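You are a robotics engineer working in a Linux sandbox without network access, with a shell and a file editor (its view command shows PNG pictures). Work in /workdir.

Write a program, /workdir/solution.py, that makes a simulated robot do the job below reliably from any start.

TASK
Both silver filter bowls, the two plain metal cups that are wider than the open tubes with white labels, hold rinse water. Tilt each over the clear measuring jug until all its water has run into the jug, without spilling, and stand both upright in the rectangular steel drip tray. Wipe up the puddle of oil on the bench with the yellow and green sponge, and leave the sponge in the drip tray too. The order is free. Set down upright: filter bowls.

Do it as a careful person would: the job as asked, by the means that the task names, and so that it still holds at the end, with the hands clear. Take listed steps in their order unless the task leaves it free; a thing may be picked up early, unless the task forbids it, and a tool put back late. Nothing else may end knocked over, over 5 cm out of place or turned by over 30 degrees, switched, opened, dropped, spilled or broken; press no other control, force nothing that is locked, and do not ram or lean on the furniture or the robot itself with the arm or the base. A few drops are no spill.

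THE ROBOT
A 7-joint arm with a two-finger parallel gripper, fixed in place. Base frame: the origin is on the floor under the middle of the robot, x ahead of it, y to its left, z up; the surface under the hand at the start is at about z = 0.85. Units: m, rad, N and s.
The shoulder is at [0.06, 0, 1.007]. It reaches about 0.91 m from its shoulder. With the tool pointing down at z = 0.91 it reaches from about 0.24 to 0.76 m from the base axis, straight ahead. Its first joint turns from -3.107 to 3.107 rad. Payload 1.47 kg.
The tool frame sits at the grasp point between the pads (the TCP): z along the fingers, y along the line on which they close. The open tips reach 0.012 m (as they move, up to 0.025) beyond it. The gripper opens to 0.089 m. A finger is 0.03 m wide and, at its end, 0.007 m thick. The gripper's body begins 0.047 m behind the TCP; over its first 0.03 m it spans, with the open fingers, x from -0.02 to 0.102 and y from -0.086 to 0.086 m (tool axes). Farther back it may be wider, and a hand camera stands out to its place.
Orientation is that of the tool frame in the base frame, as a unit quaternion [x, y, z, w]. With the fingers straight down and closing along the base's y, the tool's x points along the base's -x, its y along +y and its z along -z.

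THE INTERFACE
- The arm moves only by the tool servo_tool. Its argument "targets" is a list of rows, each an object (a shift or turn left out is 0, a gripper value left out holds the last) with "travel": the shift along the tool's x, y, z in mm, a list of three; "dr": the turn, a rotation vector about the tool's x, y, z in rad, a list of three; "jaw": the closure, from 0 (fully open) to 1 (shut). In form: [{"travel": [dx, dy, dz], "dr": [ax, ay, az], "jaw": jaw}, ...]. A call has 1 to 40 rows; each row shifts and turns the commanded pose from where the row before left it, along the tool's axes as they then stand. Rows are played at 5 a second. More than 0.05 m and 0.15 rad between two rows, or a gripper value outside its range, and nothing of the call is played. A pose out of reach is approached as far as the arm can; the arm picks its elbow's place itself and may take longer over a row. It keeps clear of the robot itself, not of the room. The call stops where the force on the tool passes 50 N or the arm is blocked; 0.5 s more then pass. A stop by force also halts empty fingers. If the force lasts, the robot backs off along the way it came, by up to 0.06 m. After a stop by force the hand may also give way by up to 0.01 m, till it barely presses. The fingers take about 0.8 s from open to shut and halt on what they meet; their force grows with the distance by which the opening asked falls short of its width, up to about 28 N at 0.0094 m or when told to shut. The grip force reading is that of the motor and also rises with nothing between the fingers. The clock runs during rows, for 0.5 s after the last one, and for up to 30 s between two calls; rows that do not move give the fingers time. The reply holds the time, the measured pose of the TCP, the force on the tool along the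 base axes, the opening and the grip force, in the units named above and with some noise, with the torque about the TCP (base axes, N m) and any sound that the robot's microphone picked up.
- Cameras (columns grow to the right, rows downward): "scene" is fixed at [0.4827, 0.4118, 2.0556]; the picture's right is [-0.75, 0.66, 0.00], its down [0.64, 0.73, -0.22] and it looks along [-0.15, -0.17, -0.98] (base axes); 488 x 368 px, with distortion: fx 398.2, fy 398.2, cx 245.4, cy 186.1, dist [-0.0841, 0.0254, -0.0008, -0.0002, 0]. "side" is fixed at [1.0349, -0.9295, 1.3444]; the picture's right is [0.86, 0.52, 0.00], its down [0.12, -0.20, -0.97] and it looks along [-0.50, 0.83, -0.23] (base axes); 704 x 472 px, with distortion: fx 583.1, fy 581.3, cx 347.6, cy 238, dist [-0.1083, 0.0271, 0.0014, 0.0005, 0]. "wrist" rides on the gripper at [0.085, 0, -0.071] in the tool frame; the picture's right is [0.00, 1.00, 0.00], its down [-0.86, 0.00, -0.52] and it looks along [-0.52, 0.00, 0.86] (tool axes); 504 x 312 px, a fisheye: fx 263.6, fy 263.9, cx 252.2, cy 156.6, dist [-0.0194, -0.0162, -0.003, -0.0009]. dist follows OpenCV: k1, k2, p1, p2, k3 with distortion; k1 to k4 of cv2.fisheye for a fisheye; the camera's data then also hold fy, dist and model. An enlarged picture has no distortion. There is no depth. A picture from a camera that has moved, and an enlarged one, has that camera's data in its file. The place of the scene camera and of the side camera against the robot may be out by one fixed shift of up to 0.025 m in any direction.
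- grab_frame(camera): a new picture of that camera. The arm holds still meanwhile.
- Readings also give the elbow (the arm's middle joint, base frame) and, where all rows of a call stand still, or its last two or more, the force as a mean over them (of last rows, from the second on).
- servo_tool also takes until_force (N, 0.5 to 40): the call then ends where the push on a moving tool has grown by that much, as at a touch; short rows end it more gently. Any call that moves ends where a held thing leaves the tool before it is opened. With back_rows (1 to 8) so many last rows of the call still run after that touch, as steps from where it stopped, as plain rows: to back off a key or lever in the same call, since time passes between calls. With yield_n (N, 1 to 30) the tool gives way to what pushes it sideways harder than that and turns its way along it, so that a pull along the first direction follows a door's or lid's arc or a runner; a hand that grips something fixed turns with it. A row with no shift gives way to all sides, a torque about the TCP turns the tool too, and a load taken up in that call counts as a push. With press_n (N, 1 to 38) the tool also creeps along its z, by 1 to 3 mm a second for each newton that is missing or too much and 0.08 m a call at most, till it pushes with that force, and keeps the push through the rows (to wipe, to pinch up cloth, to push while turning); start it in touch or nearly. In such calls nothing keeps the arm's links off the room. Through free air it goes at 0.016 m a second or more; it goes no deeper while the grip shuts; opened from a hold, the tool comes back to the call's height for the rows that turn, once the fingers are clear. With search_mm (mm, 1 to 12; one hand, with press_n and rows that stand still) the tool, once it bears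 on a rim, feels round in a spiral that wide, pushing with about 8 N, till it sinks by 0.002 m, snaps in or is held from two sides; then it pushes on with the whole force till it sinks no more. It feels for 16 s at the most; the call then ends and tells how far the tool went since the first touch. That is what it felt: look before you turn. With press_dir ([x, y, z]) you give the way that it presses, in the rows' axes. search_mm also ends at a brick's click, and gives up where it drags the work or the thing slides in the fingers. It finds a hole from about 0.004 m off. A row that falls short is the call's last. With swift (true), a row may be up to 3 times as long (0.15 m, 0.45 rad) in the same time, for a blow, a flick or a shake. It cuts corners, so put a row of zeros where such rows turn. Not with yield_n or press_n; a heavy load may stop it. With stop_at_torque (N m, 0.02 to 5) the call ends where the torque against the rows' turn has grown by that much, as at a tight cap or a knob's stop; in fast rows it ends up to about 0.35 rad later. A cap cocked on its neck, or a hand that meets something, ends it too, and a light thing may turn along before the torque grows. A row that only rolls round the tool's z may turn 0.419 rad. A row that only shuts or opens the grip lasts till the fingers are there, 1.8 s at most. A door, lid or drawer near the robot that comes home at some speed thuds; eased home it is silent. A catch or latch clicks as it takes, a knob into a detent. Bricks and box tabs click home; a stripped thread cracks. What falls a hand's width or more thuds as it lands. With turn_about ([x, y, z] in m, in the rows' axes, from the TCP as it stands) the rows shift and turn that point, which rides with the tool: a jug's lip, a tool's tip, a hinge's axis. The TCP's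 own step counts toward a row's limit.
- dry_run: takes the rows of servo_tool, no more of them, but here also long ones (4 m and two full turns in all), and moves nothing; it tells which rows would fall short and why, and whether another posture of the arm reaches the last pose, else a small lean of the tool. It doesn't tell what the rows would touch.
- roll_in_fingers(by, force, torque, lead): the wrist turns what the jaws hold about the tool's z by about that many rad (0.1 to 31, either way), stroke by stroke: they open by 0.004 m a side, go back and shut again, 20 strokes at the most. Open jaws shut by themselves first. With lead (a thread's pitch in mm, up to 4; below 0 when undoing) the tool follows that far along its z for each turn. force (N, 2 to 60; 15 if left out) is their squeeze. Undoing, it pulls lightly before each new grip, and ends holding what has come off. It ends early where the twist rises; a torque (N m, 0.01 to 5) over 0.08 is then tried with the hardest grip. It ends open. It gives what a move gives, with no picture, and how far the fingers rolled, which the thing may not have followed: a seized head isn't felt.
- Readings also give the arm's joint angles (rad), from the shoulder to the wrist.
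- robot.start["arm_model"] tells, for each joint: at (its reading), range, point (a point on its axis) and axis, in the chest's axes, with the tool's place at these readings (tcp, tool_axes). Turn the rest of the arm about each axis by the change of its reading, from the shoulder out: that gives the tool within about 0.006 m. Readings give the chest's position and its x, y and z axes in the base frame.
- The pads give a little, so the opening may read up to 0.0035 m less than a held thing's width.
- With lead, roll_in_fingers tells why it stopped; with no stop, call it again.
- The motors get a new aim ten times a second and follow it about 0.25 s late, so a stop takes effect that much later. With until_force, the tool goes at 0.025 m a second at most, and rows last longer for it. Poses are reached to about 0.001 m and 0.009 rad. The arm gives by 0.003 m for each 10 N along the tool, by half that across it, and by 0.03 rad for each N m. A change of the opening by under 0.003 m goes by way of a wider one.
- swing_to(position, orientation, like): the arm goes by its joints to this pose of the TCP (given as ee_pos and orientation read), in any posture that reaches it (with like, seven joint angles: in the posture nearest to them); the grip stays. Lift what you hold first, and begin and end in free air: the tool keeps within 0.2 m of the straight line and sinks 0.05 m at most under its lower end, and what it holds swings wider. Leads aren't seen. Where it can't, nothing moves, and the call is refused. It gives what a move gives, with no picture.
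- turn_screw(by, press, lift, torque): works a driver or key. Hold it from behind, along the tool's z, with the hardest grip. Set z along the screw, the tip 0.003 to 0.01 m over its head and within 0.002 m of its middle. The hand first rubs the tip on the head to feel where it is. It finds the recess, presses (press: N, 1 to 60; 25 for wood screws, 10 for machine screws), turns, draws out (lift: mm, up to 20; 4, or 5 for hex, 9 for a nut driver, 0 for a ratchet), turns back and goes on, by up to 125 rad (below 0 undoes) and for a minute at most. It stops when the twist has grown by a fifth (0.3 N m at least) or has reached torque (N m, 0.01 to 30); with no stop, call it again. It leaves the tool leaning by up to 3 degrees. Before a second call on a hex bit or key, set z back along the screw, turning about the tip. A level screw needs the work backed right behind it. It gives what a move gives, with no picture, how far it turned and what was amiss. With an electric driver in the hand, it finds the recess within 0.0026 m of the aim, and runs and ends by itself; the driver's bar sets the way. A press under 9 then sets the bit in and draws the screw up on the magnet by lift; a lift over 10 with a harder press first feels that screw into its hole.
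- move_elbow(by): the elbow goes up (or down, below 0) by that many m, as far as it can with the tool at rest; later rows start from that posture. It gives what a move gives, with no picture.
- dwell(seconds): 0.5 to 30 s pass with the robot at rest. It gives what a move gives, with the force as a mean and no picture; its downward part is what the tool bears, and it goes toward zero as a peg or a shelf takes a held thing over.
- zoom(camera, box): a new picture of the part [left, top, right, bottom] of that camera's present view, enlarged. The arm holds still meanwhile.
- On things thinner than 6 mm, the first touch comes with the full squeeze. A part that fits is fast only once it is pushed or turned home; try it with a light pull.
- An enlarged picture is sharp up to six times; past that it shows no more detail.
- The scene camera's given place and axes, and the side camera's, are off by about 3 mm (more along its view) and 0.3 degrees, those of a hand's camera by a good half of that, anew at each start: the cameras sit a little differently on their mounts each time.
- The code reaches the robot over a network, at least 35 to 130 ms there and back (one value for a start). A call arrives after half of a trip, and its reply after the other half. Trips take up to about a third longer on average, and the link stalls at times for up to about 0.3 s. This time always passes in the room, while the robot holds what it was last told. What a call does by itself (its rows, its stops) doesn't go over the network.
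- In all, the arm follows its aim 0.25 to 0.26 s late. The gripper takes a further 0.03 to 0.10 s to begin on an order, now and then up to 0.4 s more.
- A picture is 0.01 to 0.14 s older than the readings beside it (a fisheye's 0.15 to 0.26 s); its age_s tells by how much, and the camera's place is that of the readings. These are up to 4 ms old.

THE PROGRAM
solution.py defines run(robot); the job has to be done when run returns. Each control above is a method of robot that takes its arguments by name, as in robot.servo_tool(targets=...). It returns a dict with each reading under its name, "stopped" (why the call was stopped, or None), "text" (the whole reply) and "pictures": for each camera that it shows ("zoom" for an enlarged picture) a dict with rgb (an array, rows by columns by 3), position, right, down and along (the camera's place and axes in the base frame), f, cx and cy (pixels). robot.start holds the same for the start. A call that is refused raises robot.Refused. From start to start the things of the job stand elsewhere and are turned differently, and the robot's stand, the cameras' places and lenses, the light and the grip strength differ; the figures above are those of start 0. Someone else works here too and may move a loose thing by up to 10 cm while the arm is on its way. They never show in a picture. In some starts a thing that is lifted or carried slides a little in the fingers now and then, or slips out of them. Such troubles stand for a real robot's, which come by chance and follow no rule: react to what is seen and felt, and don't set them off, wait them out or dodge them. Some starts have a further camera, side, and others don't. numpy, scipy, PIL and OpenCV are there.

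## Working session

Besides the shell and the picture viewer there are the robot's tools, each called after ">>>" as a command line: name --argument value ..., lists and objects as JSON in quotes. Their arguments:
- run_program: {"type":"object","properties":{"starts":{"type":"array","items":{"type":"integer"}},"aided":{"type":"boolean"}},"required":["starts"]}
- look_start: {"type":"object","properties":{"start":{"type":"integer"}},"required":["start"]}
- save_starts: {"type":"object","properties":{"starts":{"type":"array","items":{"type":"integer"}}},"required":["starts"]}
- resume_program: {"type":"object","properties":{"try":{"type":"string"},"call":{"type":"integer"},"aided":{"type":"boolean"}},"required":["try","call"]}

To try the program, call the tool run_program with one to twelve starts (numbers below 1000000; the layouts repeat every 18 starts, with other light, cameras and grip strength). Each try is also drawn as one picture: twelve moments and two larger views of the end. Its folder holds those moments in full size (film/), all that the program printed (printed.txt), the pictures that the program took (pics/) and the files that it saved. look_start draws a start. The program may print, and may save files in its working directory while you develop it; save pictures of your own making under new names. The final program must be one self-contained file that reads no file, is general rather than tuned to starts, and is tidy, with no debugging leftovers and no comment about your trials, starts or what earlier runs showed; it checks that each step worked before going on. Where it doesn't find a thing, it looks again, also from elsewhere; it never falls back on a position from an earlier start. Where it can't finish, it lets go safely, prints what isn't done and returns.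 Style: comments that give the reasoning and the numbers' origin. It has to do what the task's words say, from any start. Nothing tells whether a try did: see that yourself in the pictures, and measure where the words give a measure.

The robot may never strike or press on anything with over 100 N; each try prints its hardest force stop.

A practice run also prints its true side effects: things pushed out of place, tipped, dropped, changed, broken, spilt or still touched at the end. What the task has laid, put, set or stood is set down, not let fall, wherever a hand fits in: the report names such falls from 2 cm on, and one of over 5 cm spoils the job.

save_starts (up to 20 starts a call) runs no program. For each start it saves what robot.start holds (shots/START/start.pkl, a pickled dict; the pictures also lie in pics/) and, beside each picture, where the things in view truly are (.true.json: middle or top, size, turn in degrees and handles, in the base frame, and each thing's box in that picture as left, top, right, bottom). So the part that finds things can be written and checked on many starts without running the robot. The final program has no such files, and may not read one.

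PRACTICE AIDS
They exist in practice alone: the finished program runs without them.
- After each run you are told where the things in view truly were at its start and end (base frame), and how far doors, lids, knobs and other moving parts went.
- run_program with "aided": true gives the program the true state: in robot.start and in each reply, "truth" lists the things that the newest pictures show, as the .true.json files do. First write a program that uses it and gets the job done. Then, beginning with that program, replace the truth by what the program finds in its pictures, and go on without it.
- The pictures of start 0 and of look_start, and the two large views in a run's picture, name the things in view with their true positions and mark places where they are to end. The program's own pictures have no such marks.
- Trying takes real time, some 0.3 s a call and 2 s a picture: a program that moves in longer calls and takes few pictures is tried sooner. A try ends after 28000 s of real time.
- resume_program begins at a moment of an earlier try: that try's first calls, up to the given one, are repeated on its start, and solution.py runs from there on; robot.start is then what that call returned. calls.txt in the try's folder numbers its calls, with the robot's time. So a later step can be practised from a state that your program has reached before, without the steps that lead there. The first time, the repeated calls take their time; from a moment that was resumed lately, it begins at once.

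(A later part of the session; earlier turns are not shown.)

```bash
cd /workdir && ls -la . src dev && cat src/10_head.py src/20_arm.py
```

```text
.:
total 52
drwxr-xr-x  8 agent agent  4096 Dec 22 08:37 .
drwxr-xr-x 22 root  root   4096 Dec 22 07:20 ..
drwxr-xr-x  3 agent agent  4096 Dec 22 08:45 dev
drwxr-xr-x  2 agent agent  4096 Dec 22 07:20 pics
drwxr-xr-x 17 agent agent  4096 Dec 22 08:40 runs
drwxr-xr-x 20 agent agent  4096 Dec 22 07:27 shots
-rw-r--r--  1 agent agent 18864 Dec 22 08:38 solution.py
drwxr-xr-x  2 agent agent  4096 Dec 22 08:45 src
drwxr-xr-x  3 agent agent  4096 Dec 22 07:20 start0

dev:
total 15316
drwxr-xr-x 3 agent agent    4096 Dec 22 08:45 .
drwxr-xr-x 8 agent agent    4096 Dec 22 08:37 ..
drwxr-xr-x 2 agent agent    4096 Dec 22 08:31 __pycache__
-rw-r--r-- 1 agent agent    4115 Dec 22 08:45 aided.py
-rw-r--r-- 1 agent agent    1574 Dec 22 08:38 collect.py
-rw-r--r-- 1 agent agent     197 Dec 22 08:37 colpos.py
-rw-r--r-- 1 agent agent    1318 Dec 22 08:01 common.py
-rw-r--r-- 1 agent agent     589 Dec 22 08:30 ikcmp.py
-rw-r--r-- 1 agent agent 1699600 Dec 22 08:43 m.png
-rw-r--r-- 1 agent agent 1302020 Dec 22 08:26 m2.png
-rw-r--r-- 1 agent agent     559 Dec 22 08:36 mast.py
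-rw-r--r-- 1 agent agent    1393 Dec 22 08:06 meas.py
-rw-r--r-- 1 agent agent    4372 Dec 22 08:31 mlib.py
-rw-r--r-- 1 agent agent     617 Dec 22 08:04 mont.py
-rw-r--r-- 1 agent agent    1460 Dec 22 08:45 o1.txt
-rw-r--r-- 1 agent agent    1244 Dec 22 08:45 o2.txt
-rw-r--r-- 1 agent agent    3381 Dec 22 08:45 offline.py
-rw-r--r-- 1 agent agent    1334 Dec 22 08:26 pourtest.tpl
-rw-r--r-- 1 agent agent 2209957 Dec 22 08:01 scene_a.png
-rw-r--r-- 1 agent agent 2184732 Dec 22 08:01 scene_b.png
-rw-r--r-- 1 agent agent     764 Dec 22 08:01 sheet.py
-rw-r--r-- 1 agent agent     453 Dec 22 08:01 sheet2.py
-rw-r--r-- 1 agent agent    1172 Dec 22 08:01 sheet3.py
-rw-r--r-- 1 agent agent 2637724 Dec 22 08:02 side.png
-rw-r--r-- 1 agent agent    1520 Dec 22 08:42 t1.py
-rw-r--r-- 1 agent agent     762 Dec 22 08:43 t2.py
-rw-r--r-- 1 agent agent 2843765 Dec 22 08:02 top_a.png
-rw-r--r-- 1 agent agent 2700733 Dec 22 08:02 top_b.png

src:
total 64
drwxr-xr-x 2 agent agent  4096 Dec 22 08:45 .
drwxr-xr-x 8 agent agent  4096 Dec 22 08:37 ..
-rw-r--r-- 1 agent agent  3258 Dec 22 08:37 10_head.py
-rw-r--r-- 1 agent agent  9743 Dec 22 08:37 20_arm.py
-rw-r--r-- 1 agent agent  5529 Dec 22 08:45 30_eyes.py
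-rw-r--r-- 1 agent agent  2582 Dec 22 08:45 35_colour.py
-rw-r--r-- 1 agent agent  4289 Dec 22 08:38 40_hand.py
-rw-r--r-- 1 agent agent 16866 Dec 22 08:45 50_job.py
"""Empty both filter bowls into the jug, stand them in the drip tray, wipe up the oil and
leave the sponge in the tray.

The overhead camera tells roughly where things are. Each is then measured with the hand's
camera, once more just before it is used, since it may have been moved meanwhile. Every motion
is chosen among many candidates, which are first played on a model of the arm and the bench.

Units are m, rad, N and s, in the base frame. A pose is (x, y, z, yaw, dip): the fingers point
toward the heading yaw and dip below the level, they close along a level line, and the hand's
camera is on their upper or forward side.
"""
from dataclasses import dataclass, replace

import cv2
import numpy as np
from scipy import ndimage, optimize
from scipy.spatial.transform import Rotation

rad = np.radians

# Sizes of the things, measured on enlarged pictures of them.
BENCH = 0.85                            # height of the bench top, from the task
BOWL_R, BOWL_H = 0.037, 0.12            # the collar at the rim; the body is 2 mm slimmer
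JUG_R, JUG_H = 0.06, 0.145              # at the mouth
HANDLE_OUT, HANDLE_H = 0.112, 0.135     # how far the jug's handle stands from its axis, its top
TRAY_HALF, TRAY_H = np.array([0.14, 0.10]), 0.05
TRAY_FLOOR = BENCH + 0.004
SPONGE_HALF, SPONGE_H = np.array([0.045, 0.03]), 0.032

# Radius and height of the upright round things. The last three are only kept clear of.
ROUND = {"bowl": (BOWL_R, BOWL_H), "jug": (JUG_R, JUG_H), "tube": (0.031, 0.11),
         "housing": (0.055, 0.29), "dish": (0.076, 0.042)}

# The robot: from the task's figures, and its stand as the cameras show it.
SHOULDER = np.array([0.06, 0.0, 1.007])
MAST = np.array([-0.08, 0.17])
CAMERA_ON_TOOL = np.array([0.085, 0.0, -0.071])
CAMERA_DIP = rad(31)                    # it looks this much steeper than the fingers point
FULL_OPENING = 0.089
UP = np.array([0.0, 0.0, 1.0])


class Trouble(Exception):
    """A step did not go as planned; the message tells what was seen or felt."""


@dataclass
class Thing:
    kind: str
    xy: np.ndarray
    yaw: float | None = None            # long side of tray or sponge, handle of the jug
    score: float = 1.0                  # how well the pictures bear it out


def heading(angle):
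    """Level unit vectors (x, y) toward these angles."""
    return np.stack([np.cos(angle), np.sin(angle)], -1)


def polar(xy):
    """Distance and bearing from the arm's first axis."""
    d = np.asarray(xy)[..., :2] - SHOULDER[:2]
    return np.hypot(d[..., 0], d[..., 1]), np.arctan2(d[..., 1], d[..., 0])


def wrap(angle, period=2 * np.pi):
    return (angle + period / 2) % period - period / 2


def to_local(xy, centre, yaw):
    """Coordinates along and across a thing that lies at centre, turned by yaw."""
    d = np.asarray(xy) - centre
    return np.stack([d @ heading(yaw), d @ heading(yaw + np.pi / 2)], -1)


def from_local(uv, centre, yaw):
    uv = np.asarray(uv)
    return centre + uv[..., :1] * heading(yaw) + uv[..., 1:] * heading(yaw + np.pi / 2)


def box_gap(xy, centre, yaw, half):
    """Distance from a rectangle's outline, below zero inside it."""
    d = np.abs(to_local(xy, centre, yaw)) - half
    return np.linalg.norm(np.maximum(d, 0), axis=-1) + np.minimum(d.max(-1), 0)


# ---------------------------------------------------------------- the arm's model

def tool_axes(pose):
    """Rotation matrices of poses; the columns are the tool's x, y and z."""
    pose = np.asarray(pose)
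    c, s = np.cos(pose[..., 3]), np.sin(pose[..., 3])
    cd, sd = np.cos(pose[..., 4]), np.sin(pose[..., 4])
    columns = [(sd * c, sd * s, cd), (s, -c, 0 * c), (cd * c, cd * s, -sd)]
    return np.stack([np.stack(column, -1) for column in columns], -1)


def pose_with(point_on_tool, place, yaw, dip):
    """The pose that brings a point that rides on the tool to this place."""
    return np.r_[place - tool_axes([0, 0, 0, yaw, dip]) @ point_on_tool, yaw, dip]


def shifted(pose, up=0.0, back=0.0):
    """The pose raised, and drawn back along the fingers."""
    return pose + np.r_[up * UP - back * tool_axes(pose)[:, 2], 0, 0]


def arc(a, b):
    """Poses from a to b that go round the robot's base rather than past it."""
    (ra, ta), (rb, tb) = polar(a), polar(b)
    share = np.linspace(0, 1, 7)[1:, None]
    poses = a + share * (b - a)
    radius, bearing = ra + share * (rb - ra), ta + share[:, 0] * (tb - ta)
    poses[:, :2] = SHOULDER[:2] + radius * heading(bearing)
    return list(poses)


def hand_spheres(opening):
    """The gripper as spheres (x, y, z, radius) in the tool frame; the first 12 are the pads."""
    half = opening / 2
    tip = 0.012 + 0.3 * min(FULL_OPENING - opening, 0.04)   # the tips advance as they close
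    pads = [(x, side * (half + 0.007), tip - z, 0.008)
            for x in (-0.008, 0.008) for side in (-1, 1) for z in (0.007, 0.02, 0.033)]
    links = [(0, side * y, tip - z, 0.012) for side in (-1, 1)
             for y, z in ((half + 0.012, 0.047), (0.045 + half / 2, 0.063),
                          (0.054 + half / 2, 0.079))]
    body = [(0, y, -0.071, 0.025) for y in (-0.028, 0, 0.028)]
    body += [(0, y, z, 0.036) for y in (-0.016, 0.016) for z in (-0.10, -0.135)]
    body += [(0, 0, -0.172, 0.055), (0, 0, -0.215, 0.045), (0, 0, -0.255, 0.05)]
    cameras = [(0.088, 0, -0.074, 0.021), (0.06, 0, -0.105, 0.012), (-0.044, 0, -0.102, 0.028)]
    return np.array(pads + links + body + cameras)


def solids(things):
    """Things as upright solids: (level distance from the outline as a function, top)."""
    def post(xy, radius, height):
        return lambda at: np.linalg.norm(at - xy, axis=-1) - radius, BENCH + height

    out = []
    for t in things:
        if t.kind == "tray":
            out.append((lambda at, t=t: np.abs(box_gap(at, t.xy, t.yaw, TRAY_HALF)) - 0.003,
                        BENCH + TRAY_H))
        elif t.kind == "sponge":
            out.append((lambda at, t=t: box_gap(at, t.xy, t.yaw, SPONGE_HALF), BENCH + SPONGE_H))
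        else:
            out.append(post(t.xy, *ROUND[t.kind]))
        if t.kind == "jug" and t.yaw is not None:
            half = np.array([(HANDLE_OUT - JUG_R) / 2, 0.012])
            middle = t.xy + (JUG_R + half[0]) * heading(t.yaw)
            out.append((lambda at, t=t, m=middle, h=half: box_gap(at, m, t.yaw, h),
                        BENCH + HANDLE_H))
    return out


def solid_gaps(centres, radii, obstacles):
    """For each set of spheres, its least distance from each solid."""
    gaps = []
    for outline, top in obstacles:
        side, above = outline(centres[..., :2]), centres[..., 2] - top
        gap = np.hypot(np.maximum(side, 0), np.maximum(above, 0))
        gaps.append((gap + np.minimum(np.maximum(side, above), 0) - radii).min(-1))
    return gaps


class Arm:
    """Kinematics from arm_model. The controller moves the joints as little as it can for each
    step of the tool, so least-norm steps foretell where the elbow and the wrist will be."""

    def __init__(self, start):
        model, chest = start["arm_model"], np.array(start["chest position"])
        self.at, self.limits = np.array(model["at"]), np.array(model["range"])
        self.points = np.array(model["point"]) + chest
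        self.axes = np.array(model["axis"]) / np.linalg.norm(model["axis"], axis=1)[:, None]
        self.cross = np.cross(self.axes[:, None], -np.eye(3))   # matrices of "axis x ..."
        self.tcp = np.array(model["tcp"]) + chest
        self.tool = Rotation.from_quat(start["orientation"]).as_matrix()
        self.stretch = np.linalg.norm(self.points[[3, 4]] - self.points[[1, 3]], axis=1).sum()

    def forward(self, q):
        """TCP, tool axes, and a point and the axis of each joint, for rows of joint angles."""
        turn, shift = np.tile(np.eye(3), (len(q), 1, 1)), np.zeros((len(q), 3))
        points, axes = [], []
        for j, k in enumerate(self.cross):
            points.append(turn @ self.points[j] + shift)
            axes.append(turn @ self.axes[j])
            angle = (q[:, j] - self.at[j])[:, None, None]
            turn = turn @ (np.eye(3) + np.sin(angle) * k + (1 - np.cos(angle)) * (k @ k))
            shift = points[-1] - turn @ self.points[j]
        return turn @ self.tcp + shift, turn @ self.tool, np.stack(points, 1), np.stack(axes, 1)

    def step(self, q, poses, rounds):
        """Joint angles moved toward the poses by damped least-norm steps."""
        goal = tool_axes(poses)
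        for _ in range(rounds):
            tcp, tool, points, axes = self.forward(q)
            turn = Rotation.from_matrix(goal @ tool.transpose(0, 2, 1)).as_rotvec()
            error = np.concatenate([poses[:, :3] - tcp, turn], 1)[..., None]
            jac_t = np.concatenate([np.cross(axes, tcp[:, None] - points), axes], 2)
            gram = jac_t.transpose(0, 2, 1) @ jac_t + 2e-5 * np.eye(6)
            dq = (jac_t @ np.linalg.solve(gram, error))[..., 0]
            q = q + dq / np.maximum(1, np.abs(dq).max(1, keepdims=True) / 0.3)
        return q

    def gaps(self, links, spheres, obstacles):
        """Least distances of the hand and the arm from each obstacle and from the robot."""
        tcp, tool, points, axes = links
        hand = tcp[:, None] + spheres[:, :3] @ tool.transpose(0, 2, 1)
        wrist, elbow = points[:, 4], points[:, 3]
        near = np.stack([wrist - 0.05 * axes[:, 5], wrist + 0.04 * axes[:, 5],
                         wrist - 0.06 * axes[:, 4] - 0.045 * axes[:, 5],
                         wrist - 0.12 * axes[:, 4]], 1)
        far = np.stack([wrist - d * axes[:, 4] for d in (0.19, 0.26, 0.33)] + [elbow], 1)
        centres = np.concatenate([hand, near, far], 1)
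        radii = np.r_[spheres[:, 3], [0.052] * 4, 0.058, 0.065, 0.07, 0.09]
        gaps = solid_gaps(centres, radii, obstacles)
        gaps.append((centres[:, -8:, 2] - radii[-8:]).min(1) - BENCH - 0.06)  # over flat clutter
        gaps.append((np.linalg.norm(centres[..., :2] - MAST, axis=-1) - radii).min(1) - 0.04)
        head = np.r_[MAST, 1.6]
        gaps.append((np.linalg.norm(centres - head, axis=-1) - radii).min(1) - 0.15)
        # The hand and the wrist against the base and the upper arm, taken as two capsules.
        centres, radii = centres[:, :-4] - SHOULDER, radii[:-4]
        for link, radius in ((np.tile(-0.3 * UP, (len(tcp), 1)), 0.085), (elbow - SHOULDER, 0.085)):
            share = np.einsum("nsk,nk->ns", centres, link) / (link ** 2).sum(1)[:, None]
            nearest = np.clip(share, 0, 1)[..., None] * link[:, None]
            gaps.append((np.linalg.norm(centres - nearest, axis=-1) - radii).min(1) - radius)
        return np.stack(gaps, 1)

    def rate(self, q_now, paths, spheres, obstacles):
        """Plays paths (lists of poses, all from the present one) and gives each one's cost;
        infinite where it is out of reach, meets a joint's limit or would touch something."""
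        paths = np.array(paths)
        q = np.tile(q_now, (len(paths), 1))
        first = self.gaps(self.forward(q[:1]), spheres, obstacles)[0]
        least = np.minimum(0.003, first - 0.002)    # a path may lead out of a tight place
        gaps = np.full((len(paths), len(first)), 1.0)
        spare_angle, spare_reach = np.ones(len(paths)), np.ones(len(paths))
        travel, live = np.zeros(len(paths)), np.arange(len(paths))
        for leg in range(paths.shape[1] - 1):
            change = np.abs(paths[live, leg + 1] - paths[live, leg])
            count = int(np.ceil((change / [0.03, 0.03, 0.03, 0.15, 0.15]).max()))
            for share in np.linspace(0, 1, count + 1)[1:]:
                poses = (1 - share) * paths[live, leg] + share * paths[live, leg + 1]
                moved = self.step(q[live], poses, 3)
                links = self.forward(moved)
                jump = np.abs(moved - q[live]).max(1)
                q[live] = moved
                travel[live] += jump
                gaps[live] = np.minimum(gaps[live], self.gaps(links, spheres, obstacles))
                spare = np.minimum(moved - self.limits[:, 0], self.limits[:, 1] - moved).min(1)
                spare_angle[live] = np.minimum(spare_angle[live], spare)
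                spare = self.stretch - np.linalg.norm(links[2][:, 4] - SHOULDER, axis=1)
                spare_reach[live] = np.minimum(spare_reach[live], spare)
                good = np.linalg.norm(links[0] - poses[:, :3], axis=1) < 0.002
                good &= (gaps[live] > least).all(1) & (jump < 0.6)
                live = live[good & (spare_angle[live] > 0.08) & (spare_reach[live] > 0.003)]
                if not len(live):
                    return np.full(len(paths), np.inf)
        # Room beyond 4 cm, 0.4 rad to a limit or 3 cm to full stretch gains nothing more.
        cost = (4 * (np.maximum(0, 1 - gaps / 0.04) ** 2).sum(1) + 0.1 * travel
                + np.maximum(0, 1 - spare_angle / 0.4) ** 2
                + np.maximum(0, 1 - spare_reach / 0.03) ** 2)
        return np.where(np.isin(np.arange(len(paths)), live), cost, np.inf)
```

```bash
cd /workdir && cat src/30_eyes.py src/35_colour.py src/40_hand.py
```

```text
# ---------------------------------------------------------------- pictures

class View:
    """A picture with its camera, and a mask of the pixels that show the room."""

    def __init__(self, picture):
        self.picture, self.place = picture, np.array(picture["position"])
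        self.axes = np.array([picture[k] for k in ("right", "down", "along")])
        self.rgb = picture["rgb"].astype(np.float32)
        self.free = np.zeros(self.rgb.shape[:2], np.uint8)
        self.free[2:-2, 2:-2] = 1
        if picture.get("model") == "fisheye":       # its corners are black
            rows, columns = np.indices(self.free.shape)
            self.free[np.hypot(columns - picture["cx"], rows - picture["cy"]) > picture["f"]] = 0

    def pixels(self, points):
        """Where points (base frame) show in the picture; far outside it if they don't."""
        p = self.picture
        x, y, z = np.moveaxis((points - self.place) @ self.axes.T, -1, 0)
        k = p.get("dist")
        if p.get("model") == "fisheye":
            radius = np.hypot(x, y) + 1e-9
            angle = np.arctan2(radius, z)
            scale = angle * np.polyval([*k[::-1], 1], angle ** 2) / radius
            u, v, ahead = x * scale, y * scale, angle < 1.3
        else:
            u, v = x / np.maximum(z, 1e-3), y / np.maximum(z, 1e-3)
            r2 = u * u + v * v
            ahead = (z > 1e-3) & (r2 < 3)
            if k is not None:
                scale = np.polyval([k[4], k[1], k[0], 1], r2)
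                u, v = (u * scale + 2 * k[2] * u * v + k[3] * (r2 + 2 * u * u),
                        v * scale + 2 * k[3] * u * v + k[2] * (r2 + 2 * v * v))
        uv = np.stack([p["f"] * u + p["cx"], p.get("fy", p["f"]) * v + p["cy"]], -1)
        return np.where(ahead[..., None], uv, -1e4).astype(np.float32)

    def hide(self, centres, radii):
        """Masks what these spheres cover."""
        rim = np.stack([np.cos(np.arange(12) * np.pi / 6), np.sin(np.arange(12) * np.pi / 6)], 1)
        for centre, radius in zip(centres, radii):
            across = np.linalg.svd((centre - self.place)[None])[2][1:]
            uv = self.pixels(centre + radius * rim @ across)
            uv = uv[uv[:, 0] > -1e3]
            if len(uv) > 2:
                cv2.fillConvexPoly(self.free, cv2.convexHull(uv.round().astype(np.int32)), 0)

    def bench_colour(self):
        """The logarithm of the bench's colour in this picture: that of its light grey parts."""
        colours = np.log(self.rgb[::3, ::3][self.free[::3, ::3] > 0] + 4)
        grey = colours[(np.ptp(colours, axis=1) < 0.25) & (colours.max(1) < np.log(245))]
        grey = grey if len(grey) > 100 else colours
        return np.median(grey[grey.mean(1) >= np.percentile(grey.mean(1), 60)], axis=0)

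    def plane(self, grid, z):
        """The picture as it falls on the level plane z, and where that is seen."""
        uv = self.pixels(np.dstack([grid.xy, np.full(grid.xy.shape[:2], z)]))
        # Smoothed first where a cell spans several pixels, lest fine lines break up.
        span = grid.cell * self.picture["f"] / max(self.place[2] - z, 0.05)
        rgb = cv2.GaussianBlur(self.rgb, (0, 0), 0.4 * span) if span > 1.5 else self.rgb
        image = cv2.remap(rgb, uv, None, cv2.INTER_LINEAR, borderMode=cv2.BORDER_REPLICATE)
        seen = cv2.remap(self.free, uv, None, cv2.INTER_NEAREST) > 0
        # Slanting rays smear a plane's picture too much: none under 30 degrees is used.
        steep = np.linalg.norm(grid.xy - self.place[:2], axis=-1) < 1.73 * (self.place[2] - z)
        return image, seen & steep


class Grid:
    """Square cells over a part of the bench; rows run along y and columns along x."""

    def __init__(self, centre, half, cell):
        steps = np.arange(-round(half / cell), round(half / cell) + 1) * cell
        self.cell = cell
        self.xy = np.dstack(np.meshgrid(centre[0] + steps, centre[1] + steps))


# ---------------------------------------------------------------- finding things by outline

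def circle(radius, height):
    """An outline: its height, its points, and the angles of their normals."""
    angles = np.linspace(0, 2 * np.pi, 48, endpoint=False)
    return height, radius * heading(angles), angles


def rectangle(half, height):
    """The straight parts of a rectangle with rounded corners."""
    points, normals = [], []
    for k in range(4):
        out, along = (half if k % 2 == 0 else half[::-1])
        for s in np.arange(0.006, along - 0.02, 0.012):
            points += [from_local([out, side * s], 0, k * np.pi / 2) for side in (-1, 1)]
            normals += [k * np.pi / 2] * 2
    return height, np.array(points), np.array(normals)


def edge_field(views, grid, z):
    """The views' edges on the plane z, summed as unit vectors of twice their angle, and the
    number of views that see each cell. Faint edges count nearly as much as strong ones, which
    the clear jug needs; grain points every way and cancels."""
    field = np.zeros(grid.xy.shape[:2], np.complex64)
    count = np.zeros(field.shape, np.float32)
    for view in views:
        image, seen = view.plane(grid, z)
        if seen.sum() < 100:
            continue
        grey = cv2.GaussianBlur(np.log(image.mean(-1) + 10), (0, 0), 0.7)
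        slope = cv2.Sobel(grey, cv2.CV_32F, 1, 0) + 1j * cv2.Sobel(grey, cv2.CV_32F, 0, 1)
        faint = max(2 * np.percentile(np.abs(slope[seen]), 30), 0.02)
        field += seen * slope ** 2 / (np.abs(slope) ** 2 + faint ** 2)
        count += seen
    return field, count


# ---------------------------------------------------------------- finding things by colour

def tints(views, grid, z):
    """How much yellower, redder and lighter than the bench each cell of the plane z is, as
    logarithms of ratios. The median over the views drops glints and things in the way."""
    layers = []
    for view in views:
        image, seen = view.plane(grid, z)
        layers.append(np.where(seen[..., None], np.log(image + 4) - view.bench_colour(), np.inf))
    layers = np.sort(layers, axis=0)
    count = np.isfinite(layers[..., 0]).sum(0)
    middle = np.take_along_axis(layers, (np.maximum(count - 1, 0) // 2)[None, ..., None], 0)[0]
    red, green, blue = np.moveaxis(np.where(count[..., None] > 0, middle, 0), -1, 0)
    return (red + green) / 2 - blue, red - green, (red + green) / 2, count > 0


def blobs(mask):
    labels, count = ndimage.label(mask)
    return [labels == k for k in range(1, count + 1)]


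def find_sponge(views, grid):
    """The sponge by its green top, which has about 1.7 times as much green as red."""
    yellower, redder, _, _ = tints(views, grid, BENCH + SPONGE_H - 0.002)
    green = ndimage.binary_opening((redder < -0.22) & (yellower > -0.1), iterations=2)
    best = None
    for blob in blobs(green):
        centre, sides, angle = cv2.minAreaRect(grid.xy[blob].astype(np.float32))
        yaw = rad(angle) + (np.pi / 2 if sides[1] > sides[0] else 0)
        score = 1 - np.abs(np.sort(sides)[::-1] / (2 * SPONGE_HALF) - 1).max()
        if score > 0.6 and (best is None or score > best.score):
            best = Thing("sponge", np.array(centre), wrap(yaw, np.pi), score)
    return best


def find_oil(views, grid):
    """Places with oil. It is about 0.35 yellower than the bench and no redder; the floor and
    the sponge's side are redder, and neither lies amid bare bench."""
    yellower, redder, lighter, seen = tints(views, grid, BENCH)
    yellower, redder = (cv2.blur(t.astype(np.float32), (3, 3)) for t in (yellower, redder))
    oily = (yellower > 0.1) & (yellower < 0.7) & (np.abs(redder) < 0.06) & (lighter > -0.45)
    bare = (np.abs(yellower) < 0.1) & (np.abs(redder) < 0.05) & (lighter > -0.45)
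    oil = np.zeros_like(oily)
    for blob in blobs(ndimage.binary_opening(oily)):
        around = ndimage.binary_dilation(blob, iterations=round(0.012 / grid.cell))
        around &= ~ndimage.binary_dilation(blob, iterations=round(0.004 / grid.cell)) & seen
        if blob.sum() * grid.cell ** 2 > 3e-5 and around.any() and bare[around].mean() > 0.7:
            oil |= blob
    return grid.xy[oil]


# ---------------------------------------------------------------- the real hand

class Hand:
    """Turns poses into rows for servo_tool, and keeps the latest readings."""

    def __init__(self, robot):
        self.robot, self.arm = robot, Arm(robot.start)
        self.reading = robot.start
        self.pose = np.r_[0, 0, 0, np.pi, np.pi / 2]
        self.adopt_measured()

    @property
    def opening(self):
        return self.reading["opening"]

    @property
    def joints(self):
        return np.array(self.reading["joint angles"])

    def measured(self):
        return (np.array(self.reading["ee_pos"]),
                Rotation.from_quat(self.reading["orientation"]).as_matrix())

    def adopt_measured(self):
        """Takes the measured pose for the commanded one, as after a stop."""
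        place, self.axes = self.measured()
        x, y, z = self.axes.T
        yaw = np.arctan2(y[0], -y[1])
        # Counted from the bearing, the yaw stays within half a turn, as the last joint does.
        yaw = self.pose[3] + wrap(yaw - self.pose[3])
        self.pose = np.r_[place, yaw, np.arctan2(-z[2], x[2])]

    def move(self, poses, step=0.03, turn=0.13, jaw=None, **options):
        """Goes through the poses with at most step (m) and turn (rad) a row. Returns why it
        stopped early, or None."""
        rows = []
        for goal in poses:
            change = goal - self.pose
            count = max(np.linalg.norm(change[:3]) / step, np.linalg.norm(change[3:]) / turn, 1)
            for pose in np.linspace(self.pose, goal, int(np.ceil(count - 1e-6)) + 1)[1:]:
                axes = tool_axes(pose)
                rows.append({"travel": (1000 * self.axes.T @ (pose - self.pose)[:3]).tolist(),
                             "dr": Rotation.from_matrix(self.axes.T @ axes).as_rotvec().tolist()})
                self.pose, self.axes = pose, axes
        if jaw is not None:
            rows[0]["jaw"] = jaw
        stopped = None
        while rows and not stopped:
            self.reading = self.robot.servo_tool(targets=rows[:40], **options)
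            stopped, rows = self.reading["stopped"], rows[40:]
        # Rows build on the commanded pose, which the arm reaches to about a millimetre.
        place, axes = self.measured()
        miss = np.linalg.norm(place - self.pose[:3])
        twist = Rotation.from_matrix(axes.T @ self.axes).magnitude()
        if stopped or "press_n" in options or miss > 0.003 or twist > 0.02:
            self.adopt_measured()
        if not stopped and "press_n" not in options and (miss > 0.015 or twist > 0.1):
            stopped = f"the arm fell short by {miss:.3f} m and {twist:.2f} rad"
        return stopped

    def go(self, poses, **options):
        """A move that is expected to run to its end."""
        stopped = self.move(poses, **options)
        if stopped:
            raise Trouble(f"a move was stopped: {stopped}")

    def set_opening(self, width):
        self.reading = self.robot.servo_tool(targets=[{"jaw": 1 - width / FULL_OPENING}])
        return self.opening

    def load(self, seconds):
        """The weight on the tool, as a mean over that time at rest."""
        self.reading = self.robot.dwell(seconds=seconds)
        return -self.reading["mean force"][2]

    def rate(self, paths, things, spheres=None):
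        spheres = hand_spheres(self.opening) if spheres is None else spheres
        return self.arm.rate(self.joints, paths, spheres, solids(things))

    def square_up(self):
        """Brings the elbow back into the upright plane of the arm, the tool staying in place:
        least-norm moves let it drift aside, which uses up the joints' range."""
        _, bearing = polar(self.pose)
        seed = np.array([[bearing, -0.2, 0, 1.5, 0, 1.7, bearing - self.pose[3]]])
        like = self.arm.step(seed, self.pose[None], 20)[0]
        if np.abs(like - self.joints).max() < 0.15:
            return
        quaternion = Rotation.from_matrix(self.axes).as_quat()
        try:
            self.reading = self.robot.swing_to(position=self.pose[:3].tolist(), like=like.tolist(),
                                               orientation=quaternion.tolist())
        except self.robot.Refused:
            return
        self.load(0.5)
        self.adopt_measured()
```

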